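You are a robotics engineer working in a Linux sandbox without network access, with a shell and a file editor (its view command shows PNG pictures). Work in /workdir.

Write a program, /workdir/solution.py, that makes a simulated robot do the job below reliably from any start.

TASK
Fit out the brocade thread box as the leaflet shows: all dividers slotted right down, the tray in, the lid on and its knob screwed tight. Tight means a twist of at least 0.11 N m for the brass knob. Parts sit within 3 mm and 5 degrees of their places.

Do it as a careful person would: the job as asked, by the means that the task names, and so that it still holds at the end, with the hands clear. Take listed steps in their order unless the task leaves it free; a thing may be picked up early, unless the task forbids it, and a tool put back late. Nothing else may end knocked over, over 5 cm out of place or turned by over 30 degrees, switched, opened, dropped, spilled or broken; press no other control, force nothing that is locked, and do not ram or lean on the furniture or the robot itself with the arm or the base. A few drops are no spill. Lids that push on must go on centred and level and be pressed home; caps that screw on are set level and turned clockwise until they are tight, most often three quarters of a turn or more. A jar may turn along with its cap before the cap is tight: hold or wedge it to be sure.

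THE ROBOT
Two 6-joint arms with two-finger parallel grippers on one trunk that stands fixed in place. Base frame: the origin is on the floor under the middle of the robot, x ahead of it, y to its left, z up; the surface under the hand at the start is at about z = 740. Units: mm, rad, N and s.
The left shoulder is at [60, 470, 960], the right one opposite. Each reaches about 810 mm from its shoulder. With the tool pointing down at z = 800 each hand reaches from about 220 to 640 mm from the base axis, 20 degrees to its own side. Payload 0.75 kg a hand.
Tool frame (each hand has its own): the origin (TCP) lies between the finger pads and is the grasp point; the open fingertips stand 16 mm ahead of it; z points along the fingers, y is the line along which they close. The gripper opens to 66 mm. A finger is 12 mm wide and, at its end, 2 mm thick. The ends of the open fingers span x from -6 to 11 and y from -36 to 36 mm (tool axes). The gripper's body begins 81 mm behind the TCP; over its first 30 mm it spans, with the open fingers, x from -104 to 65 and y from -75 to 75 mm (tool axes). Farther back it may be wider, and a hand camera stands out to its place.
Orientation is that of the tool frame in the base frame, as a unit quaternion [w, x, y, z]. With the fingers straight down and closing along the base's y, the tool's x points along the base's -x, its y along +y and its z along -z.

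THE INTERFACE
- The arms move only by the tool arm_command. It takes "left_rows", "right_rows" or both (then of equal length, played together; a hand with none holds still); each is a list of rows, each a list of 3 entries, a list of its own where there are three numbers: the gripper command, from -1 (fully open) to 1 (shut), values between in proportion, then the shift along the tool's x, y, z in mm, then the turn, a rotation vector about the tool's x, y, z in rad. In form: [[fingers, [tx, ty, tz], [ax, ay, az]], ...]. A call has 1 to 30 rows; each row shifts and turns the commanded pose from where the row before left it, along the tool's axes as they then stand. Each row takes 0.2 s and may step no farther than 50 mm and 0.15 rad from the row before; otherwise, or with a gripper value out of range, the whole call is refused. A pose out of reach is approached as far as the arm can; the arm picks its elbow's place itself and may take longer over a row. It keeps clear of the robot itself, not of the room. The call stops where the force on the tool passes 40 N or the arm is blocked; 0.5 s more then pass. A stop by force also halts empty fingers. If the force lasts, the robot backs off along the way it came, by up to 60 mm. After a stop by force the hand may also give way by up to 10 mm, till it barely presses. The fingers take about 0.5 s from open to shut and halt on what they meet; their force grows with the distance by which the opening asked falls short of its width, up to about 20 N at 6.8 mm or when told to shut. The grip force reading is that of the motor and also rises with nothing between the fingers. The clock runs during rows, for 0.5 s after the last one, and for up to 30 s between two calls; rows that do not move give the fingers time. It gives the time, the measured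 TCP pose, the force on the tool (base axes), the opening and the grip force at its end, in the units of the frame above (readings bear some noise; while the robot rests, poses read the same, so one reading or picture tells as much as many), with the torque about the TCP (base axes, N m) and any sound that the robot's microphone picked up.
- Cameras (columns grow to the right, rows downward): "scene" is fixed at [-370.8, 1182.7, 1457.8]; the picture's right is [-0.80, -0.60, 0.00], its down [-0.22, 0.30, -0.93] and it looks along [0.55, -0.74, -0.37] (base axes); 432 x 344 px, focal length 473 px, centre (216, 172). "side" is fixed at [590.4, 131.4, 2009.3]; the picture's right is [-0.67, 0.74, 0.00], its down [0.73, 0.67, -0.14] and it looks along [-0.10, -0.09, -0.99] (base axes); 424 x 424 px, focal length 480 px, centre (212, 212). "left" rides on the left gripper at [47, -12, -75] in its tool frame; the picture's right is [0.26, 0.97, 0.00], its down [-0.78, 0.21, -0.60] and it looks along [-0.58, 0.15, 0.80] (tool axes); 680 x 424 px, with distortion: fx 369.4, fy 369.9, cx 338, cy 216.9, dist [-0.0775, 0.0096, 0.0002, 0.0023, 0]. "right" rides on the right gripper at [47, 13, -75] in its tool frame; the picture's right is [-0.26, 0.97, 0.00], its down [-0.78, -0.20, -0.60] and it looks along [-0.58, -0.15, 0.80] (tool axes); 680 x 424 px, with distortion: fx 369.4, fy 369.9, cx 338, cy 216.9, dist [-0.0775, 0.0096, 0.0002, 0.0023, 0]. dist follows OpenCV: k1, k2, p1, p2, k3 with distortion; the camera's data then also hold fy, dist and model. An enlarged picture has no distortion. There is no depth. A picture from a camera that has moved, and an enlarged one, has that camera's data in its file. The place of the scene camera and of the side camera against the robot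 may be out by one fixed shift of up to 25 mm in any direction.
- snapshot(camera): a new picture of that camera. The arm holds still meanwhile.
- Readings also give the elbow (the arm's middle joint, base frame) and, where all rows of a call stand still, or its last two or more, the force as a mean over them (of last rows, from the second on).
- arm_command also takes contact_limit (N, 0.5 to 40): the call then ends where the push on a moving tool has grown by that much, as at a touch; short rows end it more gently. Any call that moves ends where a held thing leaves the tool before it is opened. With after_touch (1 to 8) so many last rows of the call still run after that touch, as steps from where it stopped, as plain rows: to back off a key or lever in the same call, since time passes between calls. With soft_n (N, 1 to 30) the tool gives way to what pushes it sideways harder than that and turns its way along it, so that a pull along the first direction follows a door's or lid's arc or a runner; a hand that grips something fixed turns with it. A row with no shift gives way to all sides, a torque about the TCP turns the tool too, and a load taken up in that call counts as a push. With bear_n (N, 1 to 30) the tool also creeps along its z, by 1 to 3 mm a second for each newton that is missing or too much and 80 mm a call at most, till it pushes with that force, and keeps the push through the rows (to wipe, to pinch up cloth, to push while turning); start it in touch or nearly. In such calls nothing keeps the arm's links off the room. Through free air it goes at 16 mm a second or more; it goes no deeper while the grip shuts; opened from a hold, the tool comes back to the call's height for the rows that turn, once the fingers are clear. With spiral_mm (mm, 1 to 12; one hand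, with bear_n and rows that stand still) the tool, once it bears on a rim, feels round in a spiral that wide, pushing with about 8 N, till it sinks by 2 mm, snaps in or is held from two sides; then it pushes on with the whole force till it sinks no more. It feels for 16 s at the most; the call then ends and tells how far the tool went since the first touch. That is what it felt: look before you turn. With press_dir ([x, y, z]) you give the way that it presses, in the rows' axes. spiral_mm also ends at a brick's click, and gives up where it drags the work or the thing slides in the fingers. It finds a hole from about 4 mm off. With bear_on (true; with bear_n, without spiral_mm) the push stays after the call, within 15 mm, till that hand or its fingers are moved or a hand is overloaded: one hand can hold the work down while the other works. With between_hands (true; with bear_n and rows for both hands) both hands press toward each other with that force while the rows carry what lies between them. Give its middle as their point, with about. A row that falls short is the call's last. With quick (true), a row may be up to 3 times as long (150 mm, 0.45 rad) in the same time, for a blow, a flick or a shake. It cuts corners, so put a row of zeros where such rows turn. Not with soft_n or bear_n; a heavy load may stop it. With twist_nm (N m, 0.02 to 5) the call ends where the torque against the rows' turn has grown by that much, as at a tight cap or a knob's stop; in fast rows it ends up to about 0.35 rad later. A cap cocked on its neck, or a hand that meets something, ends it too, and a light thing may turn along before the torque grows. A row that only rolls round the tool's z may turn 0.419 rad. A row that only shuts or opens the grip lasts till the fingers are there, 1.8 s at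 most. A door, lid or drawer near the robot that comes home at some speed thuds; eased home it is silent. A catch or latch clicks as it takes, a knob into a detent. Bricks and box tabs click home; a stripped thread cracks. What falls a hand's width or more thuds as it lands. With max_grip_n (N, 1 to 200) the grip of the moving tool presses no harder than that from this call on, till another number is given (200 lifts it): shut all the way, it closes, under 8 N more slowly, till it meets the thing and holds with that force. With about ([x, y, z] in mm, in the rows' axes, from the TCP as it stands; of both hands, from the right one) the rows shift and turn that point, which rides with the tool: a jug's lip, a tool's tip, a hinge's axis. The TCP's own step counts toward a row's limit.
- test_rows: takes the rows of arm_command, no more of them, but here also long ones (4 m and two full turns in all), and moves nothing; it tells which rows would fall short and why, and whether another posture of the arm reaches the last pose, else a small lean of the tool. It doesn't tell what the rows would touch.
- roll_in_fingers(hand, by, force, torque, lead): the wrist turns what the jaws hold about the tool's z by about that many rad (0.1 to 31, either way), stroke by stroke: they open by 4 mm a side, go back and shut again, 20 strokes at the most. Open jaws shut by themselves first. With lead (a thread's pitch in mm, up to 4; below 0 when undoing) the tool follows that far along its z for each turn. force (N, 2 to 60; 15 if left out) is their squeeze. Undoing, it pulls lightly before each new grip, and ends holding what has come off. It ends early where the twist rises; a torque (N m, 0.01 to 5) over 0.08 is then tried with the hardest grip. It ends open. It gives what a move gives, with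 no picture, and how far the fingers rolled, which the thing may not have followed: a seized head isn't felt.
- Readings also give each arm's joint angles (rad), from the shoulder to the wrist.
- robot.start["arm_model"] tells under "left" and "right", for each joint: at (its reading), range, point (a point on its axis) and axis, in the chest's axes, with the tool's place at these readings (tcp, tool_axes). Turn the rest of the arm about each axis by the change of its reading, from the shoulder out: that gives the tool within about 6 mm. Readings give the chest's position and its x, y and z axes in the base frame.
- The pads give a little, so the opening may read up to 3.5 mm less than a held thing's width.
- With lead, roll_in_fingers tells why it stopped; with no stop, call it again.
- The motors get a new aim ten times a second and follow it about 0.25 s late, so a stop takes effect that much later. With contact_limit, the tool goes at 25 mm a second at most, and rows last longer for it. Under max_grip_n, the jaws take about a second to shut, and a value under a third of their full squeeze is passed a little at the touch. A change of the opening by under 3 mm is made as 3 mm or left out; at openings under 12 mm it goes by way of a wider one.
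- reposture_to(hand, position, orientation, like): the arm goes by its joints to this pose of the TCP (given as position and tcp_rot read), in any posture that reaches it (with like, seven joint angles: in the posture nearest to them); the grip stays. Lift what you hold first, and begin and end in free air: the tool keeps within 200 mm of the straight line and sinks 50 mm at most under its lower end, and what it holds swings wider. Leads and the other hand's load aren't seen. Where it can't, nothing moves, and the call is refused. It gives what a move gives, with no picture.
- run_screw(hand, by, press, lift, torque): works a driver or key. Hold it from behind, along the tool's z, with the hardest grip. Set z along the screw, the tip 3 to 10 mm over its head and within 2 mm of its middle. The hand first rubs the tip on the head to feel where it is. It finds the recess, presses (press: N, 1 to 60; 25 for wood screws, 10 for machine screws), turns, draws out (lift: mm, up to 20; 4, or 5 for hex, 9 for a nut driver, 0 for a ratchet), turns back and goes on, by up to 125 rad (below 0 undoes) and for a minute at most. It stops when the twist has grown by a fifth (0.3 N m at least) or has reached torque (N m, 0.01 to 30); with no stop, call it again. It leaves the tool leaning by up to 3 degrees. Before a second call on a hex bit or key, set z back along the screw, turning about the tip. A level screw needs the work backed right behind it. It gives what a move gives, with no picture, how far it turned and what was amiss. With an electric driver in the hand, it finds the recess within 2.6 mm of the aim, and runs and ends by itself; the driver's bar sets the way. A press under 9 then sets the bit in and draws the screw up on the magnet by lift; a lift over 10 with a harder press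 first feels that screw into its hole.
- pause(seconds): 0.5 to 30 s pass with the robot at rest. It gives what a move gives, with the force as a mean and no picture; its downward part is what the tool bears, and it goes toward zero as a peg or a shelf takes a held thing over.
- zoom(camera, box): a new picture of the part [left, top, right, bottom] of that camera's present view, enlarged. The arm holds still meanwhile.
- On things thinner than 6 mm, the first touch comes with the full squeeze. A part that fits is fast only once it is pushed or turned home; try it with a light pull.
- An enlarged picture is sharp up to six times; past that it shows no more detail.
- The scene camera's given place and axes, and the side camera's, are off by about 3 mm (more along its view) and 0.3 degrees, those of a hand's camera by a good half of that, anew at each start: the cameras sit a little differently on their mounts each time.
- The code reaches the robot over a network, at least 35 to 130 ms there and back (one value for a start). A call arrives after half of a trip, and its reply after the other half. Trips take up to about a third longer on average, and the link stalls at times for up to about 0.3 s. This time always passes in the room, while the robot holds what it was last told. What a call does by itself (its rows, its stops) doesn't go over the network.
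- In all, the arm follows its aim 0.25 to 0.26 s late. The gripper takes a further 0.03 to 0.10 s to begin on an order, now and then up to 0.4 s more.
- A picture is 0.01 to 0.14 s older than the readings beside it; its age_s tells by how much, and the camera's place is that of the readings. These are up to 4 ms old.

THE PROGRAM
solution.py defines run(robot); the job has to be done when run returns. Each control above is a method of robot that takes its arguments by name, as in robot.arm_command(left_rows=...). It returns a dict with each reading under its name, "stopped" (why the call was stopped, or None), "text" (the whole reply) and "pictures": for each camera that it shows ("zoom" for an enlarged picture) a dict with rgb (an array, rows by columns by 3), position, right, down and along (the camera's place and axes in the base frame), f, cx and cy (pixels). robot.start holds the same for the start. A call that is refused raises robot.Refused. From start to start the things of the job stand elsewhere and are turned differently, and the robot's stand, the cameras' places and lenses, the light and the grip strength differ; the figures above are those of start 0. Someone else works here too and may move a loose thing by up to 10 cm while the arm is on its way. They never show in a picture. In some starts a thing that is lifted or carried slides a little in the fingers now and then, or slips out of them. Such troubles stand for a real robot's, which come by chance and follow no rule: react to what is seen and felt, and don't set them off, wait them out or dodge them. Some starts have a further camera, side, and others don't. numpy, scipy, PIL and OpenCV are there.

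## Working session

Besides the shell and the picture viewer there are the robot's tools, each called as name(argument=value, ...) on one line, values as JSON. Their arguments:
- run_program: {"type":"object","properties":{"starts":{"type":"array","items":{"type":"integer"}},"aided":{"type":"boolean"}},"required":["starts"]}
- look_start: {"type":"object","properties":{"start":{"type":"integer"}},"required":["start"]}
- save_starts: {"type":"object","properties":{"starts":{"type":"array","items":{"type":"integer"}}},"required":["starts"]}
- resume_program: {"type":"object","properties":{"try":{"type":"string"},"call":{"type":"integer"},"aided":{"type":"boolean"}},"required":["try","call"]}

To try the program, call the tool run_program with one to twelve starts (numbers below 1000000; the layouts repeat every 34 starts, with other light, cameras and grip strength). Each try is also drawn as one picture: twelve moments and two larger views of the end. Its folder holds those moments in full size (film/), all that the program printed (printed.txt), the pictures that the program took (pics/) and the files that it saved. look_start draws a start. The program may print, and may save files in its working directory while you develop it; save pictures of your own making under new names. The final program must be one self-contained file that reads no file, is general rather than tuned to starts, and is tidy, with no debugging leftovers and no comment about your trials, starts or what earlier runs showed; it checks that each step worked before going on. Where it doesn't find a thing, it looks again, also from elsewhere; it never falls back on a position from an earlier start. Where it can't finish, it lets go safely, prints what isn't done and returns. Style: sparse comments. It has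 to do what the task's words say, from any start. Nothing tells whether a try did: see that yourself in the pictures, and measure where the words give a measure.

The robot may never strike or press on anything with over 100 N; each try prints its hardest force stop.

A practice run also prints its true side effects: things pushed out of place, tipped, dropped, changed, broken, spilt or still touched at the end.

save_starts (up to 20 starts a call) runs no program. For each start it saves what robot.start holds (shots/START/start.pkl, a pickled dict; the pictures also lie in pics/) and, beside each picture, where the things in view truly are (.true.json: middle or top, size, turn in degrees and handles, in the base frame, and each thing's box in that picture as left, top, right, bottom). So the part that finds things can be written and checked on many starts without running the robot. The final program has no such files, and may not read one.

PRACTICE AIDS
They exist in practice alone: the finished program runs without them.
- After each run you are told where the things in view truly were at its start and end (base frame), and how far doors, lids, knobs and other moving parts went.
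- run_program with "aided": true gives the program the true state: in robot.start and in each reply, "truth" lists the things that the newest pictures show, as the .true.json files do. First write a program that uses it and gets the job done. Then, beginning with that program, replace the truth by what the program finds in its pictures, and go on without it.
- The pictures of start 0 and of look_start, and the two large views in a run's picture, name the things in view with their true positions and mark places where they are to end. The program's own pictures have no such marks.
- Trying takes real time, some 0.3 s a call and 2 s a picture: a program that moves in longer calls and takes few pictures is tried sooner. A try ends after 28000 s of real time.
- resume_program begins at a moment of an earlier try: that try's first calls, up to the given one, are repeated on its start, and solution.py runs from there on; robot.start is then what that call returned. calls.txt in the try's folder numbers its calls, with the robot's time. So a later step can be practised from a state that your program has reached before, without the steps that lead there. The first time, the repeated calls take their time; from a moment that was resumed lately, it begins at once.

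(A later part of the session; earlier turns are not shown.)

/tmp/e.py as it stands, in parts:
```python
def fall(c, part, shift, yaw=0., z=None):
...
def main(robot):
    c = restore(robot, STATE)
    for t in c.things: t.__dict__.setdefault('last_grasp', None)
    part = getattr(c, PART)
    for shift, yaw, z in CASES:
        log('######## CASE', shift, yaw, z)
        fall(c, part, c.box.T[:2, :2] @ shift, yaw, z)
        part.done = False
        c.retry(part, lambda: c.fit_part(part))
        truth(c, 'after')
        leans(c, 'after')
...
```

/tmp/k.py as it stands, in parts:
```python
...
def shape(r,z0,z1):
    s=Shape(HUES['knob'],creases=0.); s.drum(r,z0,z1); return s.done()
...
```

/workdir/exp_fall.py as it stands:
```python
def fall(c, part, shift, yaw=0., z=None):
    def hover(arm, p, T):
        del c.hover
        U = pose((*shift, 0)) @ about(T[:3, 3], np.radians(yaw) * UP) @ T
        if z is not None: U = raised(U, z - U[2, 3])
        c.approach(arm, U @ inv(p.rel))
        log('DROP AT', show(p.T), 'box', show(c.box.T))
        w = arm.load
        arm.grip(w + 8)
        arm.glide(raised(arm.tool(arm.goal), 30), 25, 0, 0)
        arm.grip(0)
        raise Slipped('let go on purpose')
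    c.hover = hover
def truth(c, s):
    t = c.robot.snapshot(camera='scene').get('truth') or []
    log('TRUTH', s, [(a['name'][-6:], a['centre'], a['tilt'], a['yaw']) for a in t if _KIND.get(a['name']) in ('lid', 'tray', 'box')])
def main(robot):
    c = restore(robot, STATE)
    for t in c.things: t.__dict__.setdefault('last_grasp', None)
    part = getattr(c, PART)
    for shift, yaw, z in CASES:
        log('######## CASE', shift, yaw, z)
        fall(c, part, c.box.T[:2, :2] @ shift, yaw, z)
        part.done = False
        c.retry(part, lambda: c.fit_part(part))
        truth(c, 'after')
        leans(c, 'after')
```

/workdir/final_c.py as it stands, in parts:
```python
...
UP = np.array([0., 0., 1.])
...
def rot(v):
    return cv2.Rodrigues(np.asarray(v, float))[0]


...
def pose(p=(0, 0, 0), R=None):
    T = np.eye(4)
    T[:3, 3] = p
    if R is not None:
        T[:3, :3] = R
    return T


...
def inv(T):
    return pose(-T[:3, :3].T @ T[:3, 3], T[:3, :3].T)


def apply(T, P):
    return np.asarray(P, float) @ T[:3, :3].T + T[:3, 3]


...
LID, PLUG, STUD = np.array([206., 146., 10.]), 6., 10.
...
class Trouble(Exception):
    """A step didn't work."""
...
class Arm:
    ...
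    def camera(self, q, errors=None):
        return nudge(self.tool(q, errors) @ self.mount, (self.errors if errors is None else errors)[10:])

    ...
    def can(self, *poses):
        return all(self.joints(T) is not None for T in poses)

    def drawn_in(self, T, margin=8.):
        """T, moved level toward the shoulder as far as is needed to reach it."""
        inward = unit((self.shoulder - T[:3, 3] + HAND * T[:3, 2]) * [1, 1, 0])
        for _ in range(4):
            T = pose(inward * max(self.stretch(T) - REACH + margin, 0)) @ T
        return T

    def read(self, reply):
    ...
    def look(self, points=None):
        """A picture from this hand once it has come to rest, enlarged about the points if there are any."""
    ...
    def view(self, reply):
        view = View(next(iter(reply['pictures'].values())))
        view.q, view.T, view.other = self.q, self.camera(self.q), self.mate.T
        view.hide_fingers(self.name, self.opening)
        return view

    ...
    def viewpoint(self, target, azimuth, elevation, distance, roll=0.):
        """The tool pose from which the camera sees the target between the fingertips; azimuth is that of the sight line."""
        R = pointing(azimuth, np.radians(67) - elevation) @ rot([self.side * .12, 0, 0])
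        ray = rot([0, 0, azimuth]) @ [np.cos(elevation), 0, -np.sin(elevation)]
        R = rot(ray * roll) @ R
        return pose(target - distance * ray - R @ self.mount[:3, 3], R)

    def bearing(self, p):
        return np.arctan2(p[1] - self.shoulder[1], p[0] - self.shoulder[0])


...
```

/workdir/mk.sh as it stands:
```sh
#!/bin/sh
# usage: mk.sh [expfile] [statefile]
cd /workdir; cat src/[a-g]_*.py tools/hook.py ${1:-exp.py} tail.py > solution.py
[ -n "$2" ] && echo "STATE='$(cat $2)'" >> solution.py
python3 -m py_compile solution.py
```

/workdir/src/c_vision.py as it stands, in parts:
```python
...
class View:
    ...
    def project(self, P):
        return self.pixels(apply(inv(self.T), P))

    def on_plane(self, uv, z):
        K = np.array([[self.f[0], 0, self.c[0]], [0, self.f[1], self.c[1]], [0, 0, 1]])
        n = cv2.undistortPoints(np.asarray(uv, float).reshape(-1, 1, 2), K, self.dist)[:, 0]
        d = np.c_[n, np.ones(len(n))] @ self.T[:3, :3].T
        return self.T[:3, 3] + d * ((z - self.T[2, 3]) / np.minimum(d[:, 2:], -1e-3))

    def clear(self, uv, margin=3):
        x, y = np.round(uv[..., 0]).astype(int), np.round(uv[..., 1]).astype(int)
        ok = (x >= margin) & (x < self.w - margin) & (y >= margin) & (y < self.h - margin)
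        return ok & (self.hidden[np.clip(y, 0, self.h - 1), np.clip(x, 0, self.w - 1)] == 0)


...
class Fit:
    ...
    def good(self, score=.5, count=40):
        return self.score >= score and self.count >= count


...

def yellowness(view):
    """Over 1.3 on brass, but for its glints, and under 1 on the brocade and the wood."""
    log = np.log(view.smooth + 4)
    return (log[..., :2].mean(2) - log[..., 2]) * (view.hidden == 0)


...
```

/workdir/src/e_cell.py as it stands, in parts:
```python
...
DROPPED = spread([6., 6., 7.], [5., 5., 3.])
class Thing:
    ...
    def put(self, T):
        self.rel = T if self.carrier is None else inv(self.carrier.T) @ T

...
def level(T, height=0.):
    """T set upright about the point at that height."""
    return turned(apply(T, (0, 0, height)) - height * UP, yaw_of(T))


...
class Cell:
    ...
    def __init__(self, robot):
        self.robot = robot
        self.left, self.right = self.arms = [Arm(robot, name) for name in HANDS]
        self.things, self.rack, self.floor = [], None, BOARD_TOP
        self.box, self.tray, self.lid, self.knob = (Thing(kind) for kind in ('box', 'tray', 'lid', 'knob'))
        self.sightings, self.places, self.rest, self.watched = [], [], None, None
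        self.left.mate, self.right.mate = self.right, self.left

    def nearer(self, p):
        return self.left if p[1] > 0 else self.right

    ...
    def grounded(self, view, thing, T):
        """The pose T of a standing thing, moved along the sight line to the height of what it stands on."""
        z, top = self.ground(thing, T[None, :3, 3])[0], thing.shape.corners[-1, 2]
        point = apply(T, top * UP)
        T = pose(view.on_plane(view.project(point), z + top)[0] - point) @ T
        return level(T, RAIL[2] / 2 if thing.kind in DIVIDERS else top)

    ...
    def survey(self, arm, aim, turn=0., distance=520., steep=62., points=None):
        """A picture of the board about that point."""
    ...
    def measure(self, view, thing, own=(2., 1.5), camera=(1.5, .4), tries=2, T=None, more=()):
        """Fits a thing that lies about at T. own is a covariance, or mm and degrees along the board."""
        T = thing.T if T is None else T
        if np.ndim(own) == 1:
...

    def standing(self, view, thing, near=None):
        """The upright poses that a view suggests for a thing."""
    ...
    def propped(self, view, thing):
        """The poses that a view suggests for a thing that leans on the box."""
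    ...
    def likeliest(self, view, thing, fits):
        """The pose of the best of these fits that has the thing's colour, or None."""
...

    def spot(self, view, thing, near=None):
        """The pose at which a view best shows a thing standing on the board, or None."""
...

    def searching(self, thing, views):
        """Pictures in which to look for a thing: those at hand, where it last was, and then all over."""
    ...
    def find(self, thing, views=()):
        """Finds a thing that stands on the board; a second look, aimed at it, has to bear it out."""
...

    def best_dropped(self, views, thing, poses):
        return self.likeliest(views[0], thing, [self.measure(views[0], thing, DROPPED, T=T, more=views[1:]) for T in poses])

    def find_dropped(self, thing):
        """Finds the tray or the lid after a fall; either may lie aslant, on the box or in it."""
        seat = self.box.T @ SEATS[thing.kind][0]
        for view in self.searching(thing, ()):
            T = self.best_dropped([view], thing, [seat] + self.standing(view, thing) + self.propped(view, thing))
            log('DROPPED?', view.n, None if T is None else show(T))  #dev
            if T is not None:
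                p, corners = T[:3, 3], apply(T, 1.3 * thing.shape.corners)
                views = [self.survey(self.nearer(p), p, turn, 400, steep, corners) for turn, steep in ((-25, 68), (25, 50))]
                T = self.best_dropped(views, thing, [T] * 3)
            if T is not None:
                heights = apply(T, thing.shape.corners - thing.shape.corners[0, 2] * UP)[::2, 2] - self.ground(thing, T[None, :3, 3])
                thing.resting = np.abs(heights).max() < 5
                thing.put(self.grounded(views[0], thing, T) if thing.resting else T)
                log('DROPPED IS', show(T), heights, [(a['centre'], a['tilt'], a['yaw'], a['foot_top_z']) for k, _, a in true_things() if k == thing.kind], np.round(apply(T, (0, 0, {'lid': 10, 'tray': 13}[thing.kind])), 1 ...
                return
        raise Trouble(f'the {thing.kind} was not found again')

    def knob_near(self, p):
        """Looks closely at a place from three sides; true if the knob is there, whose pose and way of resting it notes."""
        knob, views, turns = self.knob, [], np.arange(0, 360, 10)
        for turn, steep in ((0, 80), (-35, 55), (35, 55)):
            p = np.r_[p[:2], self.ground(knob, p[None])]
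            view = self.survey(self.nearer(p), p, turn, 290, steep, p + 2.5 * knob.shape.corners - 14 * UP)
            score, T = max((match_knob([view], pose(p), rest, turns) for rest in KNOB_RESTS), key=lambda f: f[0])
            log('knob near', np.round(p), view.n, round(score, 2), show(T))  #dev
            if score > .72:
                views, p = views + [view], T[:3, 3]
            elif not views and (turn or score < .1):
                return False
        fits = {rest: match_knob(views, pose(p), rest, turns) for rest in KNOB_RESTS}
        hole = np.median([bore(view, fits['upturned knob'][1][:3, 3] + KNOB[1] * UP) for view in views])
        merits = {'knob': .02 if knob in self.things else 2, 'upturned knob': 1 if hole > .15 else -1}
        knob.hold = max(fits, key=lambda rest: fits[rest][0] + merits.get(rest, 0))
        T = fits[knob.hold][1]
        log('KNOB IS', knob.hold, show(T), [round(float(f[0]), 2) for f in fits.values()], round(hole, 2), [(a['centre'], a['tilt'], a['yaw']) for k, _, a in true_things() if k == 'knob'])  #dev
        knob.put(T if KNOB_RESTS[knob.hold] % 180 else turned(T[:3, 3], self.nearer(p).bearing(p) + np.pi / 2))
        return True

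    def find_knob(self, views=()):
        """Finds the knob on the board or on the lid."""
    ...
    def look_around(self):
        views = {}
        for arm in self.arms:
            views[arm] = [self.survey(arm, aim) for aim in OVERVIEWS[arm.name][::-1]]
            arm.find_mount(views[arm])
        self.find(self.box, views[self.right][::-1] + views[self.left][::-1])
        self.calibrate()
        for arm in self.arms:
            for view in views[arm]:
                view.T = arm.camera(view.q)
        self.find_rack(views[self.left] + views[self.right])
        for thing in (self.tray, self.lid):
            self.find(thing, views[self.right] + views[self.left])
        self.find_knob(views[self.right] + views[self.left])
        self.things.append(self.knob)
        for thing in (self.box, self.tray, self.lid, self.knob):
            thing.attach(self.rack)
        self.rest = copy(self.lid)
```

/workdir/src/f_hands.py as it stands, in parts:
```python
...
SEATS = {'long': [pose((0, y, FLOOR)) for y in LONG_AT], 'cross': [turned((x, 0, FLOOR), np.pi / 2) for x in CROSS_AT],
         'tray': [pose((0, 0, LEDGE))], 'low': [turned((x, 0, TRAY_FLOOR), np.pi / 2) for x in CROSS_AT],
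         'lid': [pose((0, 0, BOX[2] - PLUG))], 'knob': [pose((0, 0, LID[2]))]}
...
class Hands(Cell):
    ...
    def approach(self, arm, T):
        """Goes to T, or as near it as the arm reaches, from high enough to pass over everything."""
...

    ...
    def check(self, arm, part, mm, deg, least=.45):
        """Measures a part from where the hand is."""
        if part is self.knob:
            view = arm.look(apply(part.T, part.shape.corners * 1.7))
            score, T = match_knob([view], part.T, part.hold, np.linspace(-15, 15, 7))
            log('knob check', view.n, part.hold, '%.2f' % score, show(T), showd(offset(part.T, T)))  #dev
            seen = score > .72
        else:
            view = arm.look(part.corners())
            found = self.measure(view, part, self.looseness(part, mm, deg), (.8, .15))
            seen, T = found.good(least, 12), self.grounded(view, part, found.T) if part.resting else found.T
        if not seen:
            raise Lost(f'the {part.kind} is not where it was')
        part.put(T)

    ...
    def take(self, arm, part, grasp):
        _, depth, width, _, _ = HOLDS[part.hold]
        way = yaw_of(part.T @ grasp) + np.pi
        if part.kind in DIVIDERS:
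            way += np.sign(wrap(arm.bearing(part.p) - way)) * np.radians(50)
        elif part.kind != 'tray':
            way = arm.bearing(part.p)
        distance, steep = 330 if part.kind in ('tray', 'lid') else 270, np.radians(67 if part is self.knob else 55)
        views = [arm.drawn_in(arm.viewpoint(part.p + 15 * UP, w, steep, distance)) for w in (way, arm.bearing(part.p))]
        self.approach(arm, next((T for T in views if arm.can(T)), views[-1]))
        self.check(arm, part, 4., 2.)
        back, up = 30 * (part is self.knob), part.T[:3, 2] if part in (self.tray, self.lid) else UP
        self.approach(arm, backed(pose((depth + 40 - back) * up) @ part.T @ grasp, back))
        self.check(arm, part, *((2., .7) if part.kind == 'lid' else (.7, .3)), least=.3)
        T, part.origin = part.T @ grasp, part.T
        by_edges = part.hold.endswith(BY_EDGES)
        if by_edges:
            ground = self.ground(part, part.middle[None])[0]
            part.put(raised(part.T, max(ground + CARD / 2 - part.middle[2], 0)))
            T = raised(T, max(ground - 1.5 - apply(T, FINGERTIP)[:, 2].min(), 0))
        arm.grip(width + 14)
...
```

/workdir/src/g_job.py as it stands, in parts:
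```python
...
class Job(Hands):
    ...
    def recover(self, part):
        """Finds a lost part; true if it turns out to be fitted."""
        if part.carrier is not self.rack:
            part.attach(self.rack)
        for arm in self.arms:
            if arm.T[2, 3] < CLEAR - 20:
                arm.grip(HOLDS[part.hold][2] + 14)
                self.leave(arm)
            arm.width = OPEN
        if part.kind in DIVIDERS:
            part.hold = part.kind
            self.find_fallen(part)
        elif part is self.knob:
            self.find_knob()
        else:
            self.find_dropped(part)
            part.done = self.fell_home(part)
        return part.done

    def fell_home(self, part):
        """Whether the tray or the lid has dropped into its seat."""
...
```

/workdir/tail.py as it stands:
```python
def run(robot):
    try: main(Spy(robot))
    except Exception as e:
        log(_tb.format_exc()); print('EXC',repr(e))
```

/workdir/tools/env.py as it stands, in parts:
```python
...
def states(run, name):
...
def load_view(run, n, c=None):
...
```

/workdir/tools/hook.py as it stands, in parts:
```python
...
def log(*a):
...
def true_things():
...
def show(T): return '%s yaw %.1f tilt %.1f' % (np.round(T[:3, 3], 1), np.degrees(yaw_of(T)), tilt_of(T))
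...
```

View /tmp/m.png

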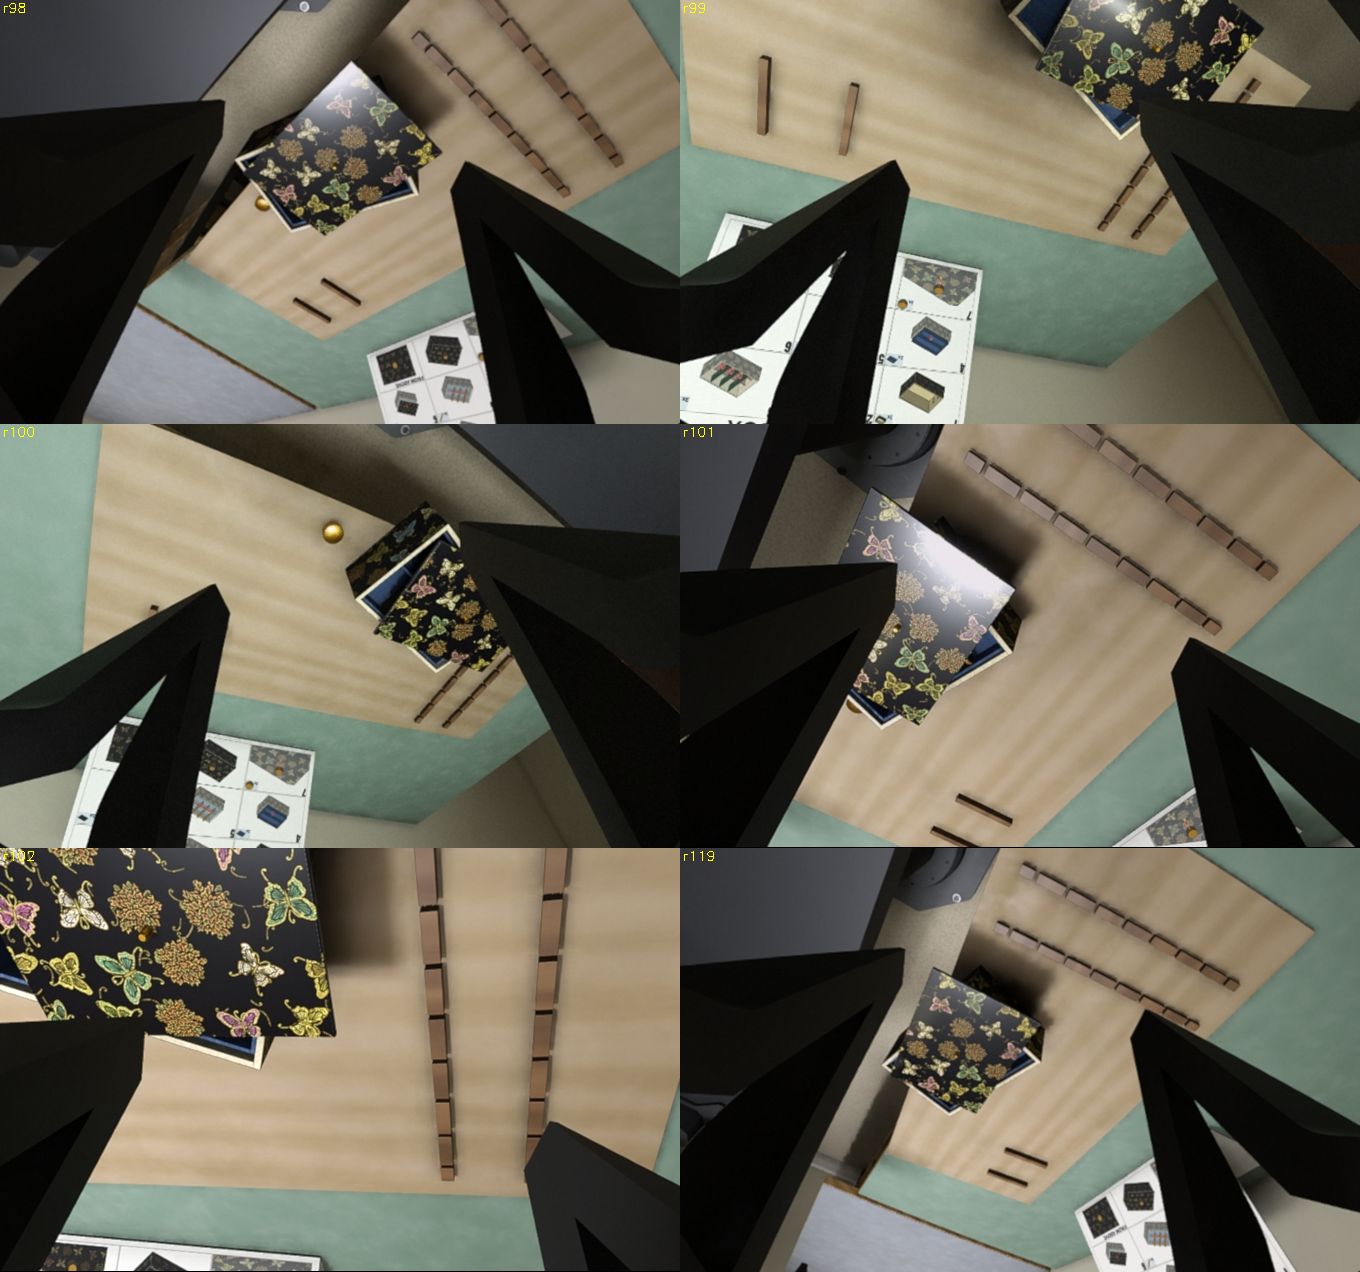

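```bash
cd /workdir && cat > tools/pat.py <<'E'
exec(open('/workdir/tools/env.py').read())
import time
def marks(picture, mask):
    spots, looks = cv2.SIFT_create().detectAndCompute(np.uint8(np.clip(picture, 0, 255)), np.uint8(mask))
    return np.array([s.pt for s in spots]).reshape(-1, 2), looks
def pattern_of(view, T):
    def on_top(col, row):
        return np.stack([.4 * col - 100, 70 - .4 * row, LID[2] + 0 * col], -1)
    uv = view.project(apply(T, on_top(*np.meshgrid(np.arange(500), np.arange(350))))).astype(np.float32)
    top = cv2.remap(view.rgb, uv[..., 0], uv[..., 1], cv2.INTER_CUBIC)
    cv2.imwrite('/tmp/top.png', top[:, :, ::-1])
    spots, looks = marks(top, view.clear(uv))
    return on_top(*spots.T), looks
def rays(self, uv):
    K = np.array([[self.f[0], 0, self.c[0]], [0, self.f[1], self.c[1]], [0, 0, 1]])
    return cv2.undistortPoints(np.asarray(uv, float).reshape(-1, 1, 2), K, self.dist)[:, 0]
def recognise(view, pattern):
    spots, looks = marks(view.rgb, view.hidden == 0)
    pairs = [a for a, b in cv2.BFMatcher().knnMatch(looks, pattern[1], k=2) if a.distance < .9 * b.distance]
    if len(pairs) < 10: return None, len(pairs), 0
    P, n = pattern[0][[m.trainIdx for m in pairs]], rays(view, spots[[m.queryIdx for m in pairs]])
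    H, ok = cv2.findHomography(P[:, :2], n * view.f, cv2.RANSAC, 2., maxIters=50000)
    ok = ok[:, 0] > 0
    if ok.sum() < 6: return None, len(pairs), ok.sum()
    _, r, t = cv2.solvePnP(P[ok], n[ok], np.eye(3), None)
    return view.T @ pose(t[:, 0], rot(r[:, 0])), len(pairs), (ok.sum(), len(np.unique(P[ok].round(), axis=0)), np.round(P[ok].std(0)[:2]))
c = states('079_start178', 'lid')[0]
v = load_view('099_start178', 92)
f = c.measure(v, c.lid, (4., 2.), (.8, .15)); print(f.score, show(f.T))
pat = pattern_of(v, f.T); print(len(pat[0]))
for n in list(range(92, 123)):
    v = load_view('099_start178', n); t0 = time.time()
    T, a, b = recognise(v, pat)
    tr = [(t['centre'], t['yaw']) for t in v.truth or [] if 'lid' in t['name']]
    print(n, v.f[0].round(), None if T is None else show(T), a, b, tr, '%.2f' % (time.time() - t0))
E
python3 tools/pat.py
```

```text
0.7695195886885672 [ 603.8 -272.5  760.4] yaw 94.3 tilt 0.2
3143
92 822.0 [ 603.8 -272.5  760.5] yaw 94.3 tilt 0.3 1582 (np.int64(1238), 1039, array([54., 34.])) [([609.0, -268.0, 768.0], -85.0)] 0.17
93 334.0 [ 602.9 -272.9  759.4] yaw 94.2 tilt 0.0 630 (np.int64(367), 325, array([43., 30.])) [([609.0, -268.0, 768.0], -85.0)] 0.10
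94 743.0 [290.9  37.8 848.8] yaw 30.6 tilt 150.0 226 (np.int64(7), 6, array([44., 27.])) [([353.0, 3.0, 828.0], -106.0)] 0.81
95 671.0 [ 252.  -167.   888.9] yaw -88.4 tilt 90.2 274 (np.int64(8), 5, array([42., 39.])) [([353.0, 3.0, 828.0], -106.0)] 0.81
96 515.0 [350.2   2.7 817.7] yaw 73.3 tilt 0.3 491 (np.int64(331), 284, array([49., 34.])) [([353.0, 3.0, 828.0], -106.0)] 0.12
97 334.0 [350.    1.7 816.7] yaw 73.2 tilt 0.3 474 (np.int64(294), 262, array([33., 29.])) [([353.0, 3.0, 828.0], -106.0)] 0.09
98 369.0 [337.8  28.4 825. ] yaw 93.2 tilt 0.2 168 (np.int64(69), 58, array([48., 35.])) [([341.0, 31.0, 834.0], -86.0)] 0.09
99 369.0 [338.1  32.4 825.2] yaw 93.1 tilt 0.5 143 (np.int64(54), 46, array([46., 31.])) [([341.0, 31.0, 834.0], -86.0)] 0.07
100 369.0 [337.5  27.4 829.9] yaw 93.1 tilt 1.0 71 (np.int64(22), 20, array([34., 24.])) [([341.0, 31.0, 834.0], -86.0)] 0.07
101 444.0 [337.6  28.7 825.2] yaw 93.0 tilt 0.6 100 (np.int64(39), 32, array([37., 25.])) [([341.0, 31.0, 834.0], -86.0)] 0.06
102 615.0 [337.1  28.8 824.1] yaw 93.1 tilt 0.3 374 (np.int64(202), 178, array([51., 29.])) [([341.0, 31.0, 834.0], -86.0)] 0.10
103 369.0 [340.   34.3 827.7] yaw 93.3 tilt 0.3 124 (np.int64(19), 18, array([26., 27.])) [([341.0, 31.0, 834.0], -86.0)] 0.23
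104 369.0 [338.   29.2 824.3] yaw 93.0 tilt 0.3 151 (np.int64(35), 31, array([21., 34.])) [([341.0, 31.0, 834.0], -86.0)] 0.13
105 369.0 [336.6  29.3 825. ] yaw 93.1 tilt 0.6 139 (np.int64(47), 39, array([47., 30.])) [([341.0, 31.0, 834.0], -86.0)] 0.08
106 369.0 [336.4  27.6 826. ] yaw 92.9 tilt 0.5 129 (np.int64(31), 30, array([53., 26.])) [([341.0, 31.0, 834.0], -86.0)] 0.09
107 369.0 [338.3  29.8 823.9] yaw 93.3 tilt 0.6 219 (np.int64(75), 65, array([49., 33.])) [([341.0, 31.0, 834.0], -86.0)] 0.08
108 369.0 [337.9  32.2 825.5] yaw 93.2 tilt 0.4 100 (np.int64(28), 24, array([29., 32.])) [([341.0, 31.0, 834.0], -86.0)] 0.07
109 369.0 [338.9  29.6 829.3] yaw 92.9 tilt 0.5 104 (np.int64(31), 28, array([41., 27.])) [([341.0, 31.0, 834.0], -86.0)] 0.08
110 369.0 [837.6 -99.1 891.7] yaw -81.7 tilt 90.4 63 (np.int64(6), 5, array([49., 28.])) [([341.0, 31.0, 834.0], -86.0)] 0.82
111 369.0 [337.6  29.4 825.1] yaw 93.3 tilt 0.9 147 (np.int64(35), 30, array([61., 15.])) [([341.0, 31.0, 834.0], -86.0)] 0.11
112 369.0 [338.3  28.5 823.6] yaw 93.1 tilt 0.3 136 (np.int64(35), 30, array([39., 34.])) [([341.0, 31.0, 834.0], -86.0)] 0.08
113 369.0 [329.7 190.6 984.1] yaw -54.9 tilt 85.6 30 (np.int64(6), 6, array([32., 48.])) [([341.0, 31.0, 834.0], -86.0)] 0.09
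114 369.0 [338.   29.5 824.9] yaw 93.0 tilt 0.3 107 (np.int64(40), 35, array([31., 37.])) [([341.0, 31.0, 834.0], -86.0)] 0.06
115 369.0 [338.   32.4 821. ] yaw 93.2 tilt 0.9 156 (np.int64(63), 54, array([55., 15.])) [([341.0, 31.0, 834.0], -86.0)] 0.07
116 369.0 [342.3  33.6 818. ] yaw 92.8 tilt 1.9 95 (np.int64(23), 20, array([18., 44.])) [([341.0, 31.0, 834.0], -86.0)] 0.08
117 369.0 [ 312.1 -335.1 1137.9] yaw 27.2 tilt 125.9 71 (np.int64(7), 5, array([35., 44.])) [([341.0, 31.0, 834.0], -86.0)] 0.77
118 369.0 [337.5  28.9 825.1] yaw 93.0 tilt 0.5 126 (np.int64(38), 32, array([34., 32.])) [([341.0, 31.0, 834.0], -86.0)] 0.08
119 369.0 [337.2  27.9 824.7] yaw 93.2 tilt 0.4 121 (np.int64(41), 35, array([46., 37.])) [([341.0, 31.0, 834.0], -86.0)] 0.09
120 447.0 [338.   29.1 824.3] yaw 93.2 tilt 0.2 133 (np.int64(61), 58, array([53., 36.])) [([341.0, 31.0, 834.0], -86.0)] 0.07
121 752.0 [338.7  29.  823.5] yaw 93.2 tilt 0.3 801 (np.int64(479), 416, array([55., 35.])) [([341.0, 31.0, 834.0], -86.0)] 0.13
122 369.0 [ 330.4  400.4 1159.8] yaw -87.6 tilt 134.6 45 (np.int64(6), 5, array([62., 25.])) [([341.0, 31.0, 834.0], -86.0)] 0.30[ WARN:0@0.548] global loadsave.cpp:1063 imwrite_ Unsupported depth image for selected encoder is fallbacked to CV_8U.
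```

View /tmp/top.png

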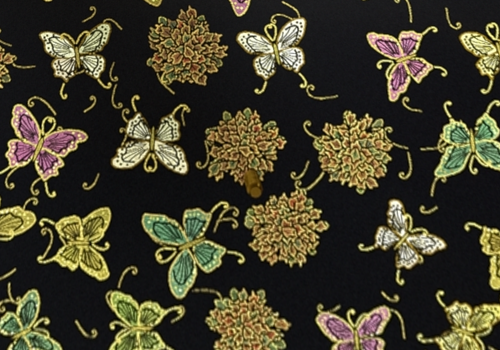

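```bash
cd /workdir && python3 - <<'E'
p='src/c_vision.py'; s=open(p).read()
s=s.replace('''    def on_plane(self, uv, z):
        K = np.array([[self.f[0], 0, self.c[0]], [0, self.f[1], self.c[1]], [0, 0, 1]])
        n = cv2.undistortPoints(np.asarray(uv, float).reshape(-1, 1, 2), K, self.dist)[:, 0]
        d = np.c_[n, np.ones(len(n))] @ self.T[:3, :3].T
''','''    def rays(self, uv):
        """Where the sight lines of these pixels pass at unit distance from the camera."""
        K = np.array([[self.f[0], 0, self.c[0]], [0, self.f[1], self.c[1]], [0, 0, 1]])
        return cv2.undistortPoints(np.asarray(uv, float).reshape(-1, 1, 2), K, self.dist)[:, 0]

    def on_plane(self, uv, z):
        n = self.rays(uv)
        d = np.c_[n, np.ones(len(n))] @ self.T[:3, :3].T
''')
s=s.replace('''def yellowness(view):''','''def marks(picture, mask):
    """The pixels and the looks of a picture's striking spots."""
    spots, looks = cv2.SIFT_create().detectAndCompute(np.uint8(picture), np.uint8(mask))
    return np.reshape([spot.pt for spot in spots], (-1, 2)), looks


def pattern_of(view, T):
    """The marks in the brocade of a lid that lies at T: where they are on it and how they look."""
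    def on_top(column, row):
        return np.stack([.4 * column - 100, 70 - .4 * row, np.full(column.shape, LID[2])], -1)
    uv = np.float32(view.project(apply(T, on_top(*np.meshgrid(np.arange(500), np.arange(350))))))
    spots, looks = marks(cv2.remap(view.rgb, uv, None, cv2.INTER_LINEAR), view.clear(uv))
    return on_top(*spots.T), looks


def recognise(view, pattern):
    """The pose of the lid that has this pattern, or None; the box's walls and the leaflet show it too."""
    spots, looks = marks(view.rgb, view.hidden == 0)
    pairs = [a for a, b in cv2.BFMatcher().knnMatch(looks, pattern[1], 2) if a.distance < .9 * b.distance] if len(spots) else []
    if len(pairs) < 15:
        return None
    P, rays = pattern[0][[pair.trainIdx for pair in pairs]], view.rays(spots[[pair.queryIdx for pair in pairs]])
    agree = cv2.findHomography(P[:, :2], rays * view.f, cv2.RANSAC, 2., maxIters=20000)[1].ravel() > 0
    if len(np.unique(P[agree].round(), axis=0)) < 15:
        return None
    _, turn, shift = cv2.solvePnP(P[agree], rays[agree], np.eye(3), None)
    T = view.T @ pose(shift.ravel(), rot(turn.ravel()))
    log('  recognised', view.n, agree.sum(), show(T), [(a['centre'], a['tilt'], a['yaw']) for k, _, a in true_things() if k == 'lid'], np.round(apply(T, 10 * UP), 1))  #dev
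    return T if T[2, 2] > .3 and np.linalg.norm(shift) < 1000 else None


def yellowness(view):''')
open(p,'w').write(s)

p='src/e_cell.py'; s=open(p).read()
old=s[s.index("    def best_dropped"):s.index("    def knob_near")]
new='''    def best_dropped(self, views, thing, poses):
        return self.likeliest(views[0], thing, [self.measure(views[0], thing, DROPPED, T=T, more=views[1:]) for T in poses])

    def find_tray(self):
        """Finds the tray after a fall; it may lie aslant, on the box or in it."""
        tray, seat = self.tray, self.box.T @ SEATS['tray'][0]
        for view in self.searching(tray, ()):
            T = self.best_dropped([view], tray, [seat] + self.standing(view, tray) + self.propped(view, tray))
            log('DROPPED?', view.n, None if T is None else show(T))  #dev
            if T is not None:
                p, corners = T[:3, 3], apply(T, 1.3 * tray.shape.corners)
                views = [self.survey(self.nearer(p), p, turn, 400, steep, corners) for turn, steep in ((-25, 68), (25, 50))]
                T = self.best_dropped(views, tray, [T] * 3)
            if T is not None:
                tray.resting = np.abs(apply(T, tray.shape.corners[::2])[:, 2] - self.floor).max() < 4
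                tray.put(self.grounded(views[0], tray, T) if tray.resting else T)
                log('DROPPED IS', show(T), tray.resting, [(a['centre'], a['tilt'], a['yaw']) for k, _, a in true_things() if k == 'tray'], np.round(apply(T, 13 * UP), 1))  #dev
                return
        raise Trouble('the tray was not found again')

    def learn_lid(self):
        """Notes the lid's pattern, by which it can be told from the box wherever it may fall."""
        lid = self.lid
        for turn in (0, 20, -20):
            view = self.survey(self.nearer(lid.p), lid.p, turn, 450, points=lid.corners())
            found = self.measure(view, lid, (3., 1.5), tries=4)
            self.pattern = pattern_of(view, found.T)
            log('pattern', len(self.pattern[0]), found.score, found.count)  #dev
            if found.good(.55, 50):
                return
            self.find(lid)

    def find_lid(self):
        for view in self.searching(self.lid, ()):
            T = recognise(view, self.pattern)
            if T is not None:
                self.lid.put(T)
                self.lid.resting = False
                return
        raise Trouble('the lid was not found again')

'''
s=s.replace(old,new)
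s=s.replace('''            self.find(thing, views[self.right] + views[self.left])
        self.find_knob(''','''            self.find(thing, views[self.right] + views[self.left])
        self.learn_lid()
        self.find_knob(''')
s=s.replace("self.sightings, self.places, self.rest, self.watched = [], [], None, None","self.sightings, self.places, self.rest, self.pattern, self.watched = [], [], None, None, None")
open(p,'w').write(s)

p='src/f_hands.py'; s=open(p).read()
s=s.replace('''            seen = score > .72
        else:
''','''            seen = score > .72
        elif part is self.lid and not part.resting:
            T = recognise(arm.look(part.corners()), self.pattern)
            seen = T is not None
        else:
''')
s=s.replace('''        views = [arm.drawn_in(arm.viewpoint(part.p + 15 * UP, w, steep, distance)) for w in (way, arm.bearing(part.p))]
        self.approach(arm, next((T for T in views if arm.can(T)), views[-1]))
        self.check(arm, part, 4., 2.)
        back, up = 30 * (part is self.knob), part.T[:3, 2] if part in (self.tray, self.lid) else UP
''','''        slant = part.T @ inv(level(part.T)) if part in (self.tray, self.lid) else pose()
        views = [arm.drawn_in(M @ arm.viewpoint(part.p + 15 * UP, w, steep, distance))
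                 for M, w in ((slant, way), (pose(), arm.bearing(part.p)))]
        self.approach(arm, next((T for T in views if arm.can(T)), views[-1]))
        self.check(arm, part, 4., 2.)
        back, up = 30 * (part is self.knob), slant[:3, 2]
''')
open(p,'w').write(s)

p='src/g_job.py'; s=open(p).read()
s=s.replace('''        else:
            self.find_dropped(part)
            part.done = self.fell_home(part)
''','''        else:
            (self.find_lid if part is self.lid else self.find_tray)()
            part.done = self.fell_home(part)
''')
open(p,'w').write(s)
E
sed -i 's/^    part = getattr(c, PART)/    part = getattr(c, PART)\n    if PART == "lid": c.learn_lid()/' exp_fall.py
cat > /tmp/e1.py <<'E'
PART = 'lid'
CASES = [((25, 20), 20, None), ((0, -85), 0, None), ((125, 0), 10, None), ((0, 200), 30, 850), ((20, 90), -30, None)]
E
cat exp_fall.py /tmp/e1.py > /tmp/e.py && ./mk.sh /tmp/e.py runs/079_start178/state0519.b64; python3 - <<'E'
exec(open('/workdir/tools/env.py').read())
c = states('079_start178', 'lid')[0]
v = load_view('099_start178', 92); v.n=92
f = c.measure(v, c.lid, (4., 2.), (.8, .15))
pat = pattern_of(v, f.T); print(len(pat[0]))
for n in range(93,123):
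    v = load_view('099_start178', n); v.n=n; T=recognise(v,pat); print(n, None if T is None else show(T), end=' | ')
print(); print(show(c.box.T), show(c.lid.T), show(c.knob.T), apply(inv(c.box.T), [c.lid.p, c.knob.p, c.rack.p]))
E
```

```text
Traceback (most recent call last):
  File "<stdin>", line 4, in <module>
  File "<string>", line 1134, in measure
  File "<string>", line 2514, in fit
  File "<string>", line 2498, in true_things
KeyError: 'now'
```

```bash
cd /workdir && python3 - <<'E'
exec(open('/workdir/tools/env.py').read()); _TRUTH['now']=None
c = states('079_start178', 'lid')[0]
v = load_view('099_start178', 92)
f = c.measure(v, c.lid, (4., 2.), (.8, .15))
pat = pattern_of(v, f.T); print(len(pat[0]))
for n in range(93,123):
    v = load_view('099_start178', n); v.n=n; T=recognise(v,pat); print(n, None if T is None else show(T), end=' | ')
print(); print(show(c.box.T), show(c.lid.T), show(c.knob.T), apply(inv(c.box.T), [c.lid.p, c.knob.p, c.rack.p]))
E
```

```text
3196
93 [ 602.9 -272.9  759.4] yaw 94.2 tilt 0.0 | 94 None | 95 None | 96 [350.2   2.7 817.7] yaw 73.3 tilt 0.3 | 97 [350.    1.7 816.7] yaw 73.2 tilt 0.3 | 98 [337.8  28.3 825. ] yaw 93.2 tilt 0.3 | 99 [338.2  32.6 824.9] yaw 93.1 tilt 0.6 | 100 [337.9  28.  829.2] yaw 93.0 tilt 1.0 | 101 [337.7  28.4 824.6] yaw 93.1 tilt 0.3 | 102 [337.2  28.7 823.9] yaw 93.1 tilt 0.3 | 103 [340.3  34.3 827.3] yaw 93.1 tilt 0.8 | 104 [337.8  29.4 824.6] yaw 93.3 tilt 0.4 | 105 [336.6  29.3 825.1] yaw 93.1 tilt 0.7 | 106 [336.5  27.6 826.1] yaw 93.0 tilt 0.3 | 107 [338.4  29.7 823.6] yaw 93.3 tilt 0.6 | 108 [337.9  32.3 825.2] yaw 93.3 tilt 0.4 | 109 [339.   30.2 828.5] yaw 92.9 tilt 0.8 | 110 None | 111 [337.5  29.4 825.7] yaw 93.4 tilt 1.3 | 112 [337.6  29.  824.7] yaw 93.1 tilt 0.6 | 113 None | 114 [338.   29.4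 824.6] yaw 93.0 tilt 0.3 | 115 [337.9  32.1 821.9] yaw 93.2 tilt 0.8 | 116 [338.   29.7 824.6] yaw 93.3 tilt 1.4 | 117 None | 118 [337.7  29.4 825.9] yaw 93.0 tilt 0.5 | 119 [337.3  27.6 824.3] yaw 93.1 tilt 0.5 | 120 [338.   29.2 824.5] yaw 93.2 tilt 0.4 | 121 [338.7  29.  823.5] yaw 93.2 tilt 0.3 | 122 None | 
[349.3   1.5 744.5] yaw 73.2 tilt 0.3 [ 602.7 -275.1  757.3] yaw 93.3 tilt 0.0 [ 349.8 -163.7  745.3] yaw 135.1 tilt 0.0 [[-191.41 -322.61   10.98]
 [-157.97  -48.31   -0.02]
 [ 253.71  -43.86    1.73]]
```

```bash
cd /workdir && cat > /tmp/e1.py <<'E'
PART = 'lid'
CASES = [((25, 20), 20, None), ((0, -90), 0, None), ((125, 0), 10, None), ((-170, -270), 20, 800), ((-40, -80), -30, None)]
E
cat exp_fall.py /tmp/e1.py > /tmp/e.py && ./mk.sh /tmp/e.py runs/079_start178/state0519.b64
```

```text
(no output)
```

resume_program(try="079_start178", call=519, aided=true)

```text
start 178: the program ran to its end; ended at 1651 s after 335 calls; force stops 0; side effects: none; picture: runs/100_start178/film.png
truly, at the start (base frame, mm): low divider middle [415.0, 200.0, 757.0], turned -90.0 degrees; cross divider middle [455.0, 200.0, 766.0], turned -90.0 degrees; low divider middle [495.0, 200.0, 757.0], turned -90.0 degrees; cross divider middle [535.0, 200.0, 766.0], turned -90.0 degrees; long divider middle [575.0, 200.0, 766.0], turned -90.0 degrees; low divider middle [615.0, 200.0, 757.0], turned -90.0 degrees; cross divider middle [655.0, 200.0, 766.0], turned -90.0 degrees; long divider middle [695.0, 200.0, 766.0], turned -90.0 degrees; lift-out tray middle [465.0, -320.0, 759.0], turned -87.0 degrees; brocade lid middle [645.0, -320.0, 768.0], turned -92.0 degrees; brass knob middle [371.0, -111.0, 755.0], turned 158.0 degrees; brocade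 thread box middle [575.0, -60.0, 785.0], turned -90.0 degrees; cartonnage board middle [555.0, -60.0, 749.0], turned -90.0 degrees
truly, at the end (base frame, mm): low divider middle [332.0, -42.0, 804.0], turned -16.0 degrees; low divider middle [345.0, 3.0, 805.0], turned -17.0 degrees; low divider middle [359.0, 48.0, 805.0], turned -17.0 degrees; lift-out tray middle [345.0, 3.0, 803.0], turned -107.0 degrees; brocade lid middle [344.0, 5.0, 828.0], turned -107.0 degrees; brass knob middle [351.0, -162.0, 755.0], turned 155.0 degrees; brocade thread box middle [345.0, 4.0, 785.0], turned -107.0 degrees; cartonnage board middle [488.0, -22.0, 749.0], turned -83.0 degrees
Looking for the lid again: let go on purpose.
Looking for the lid again: let go on purpose.
Looking for the lid again: let go on purpose.
Looking for the lid again: let go on purpose.
Looking for the lid again: let go on purpose.
```

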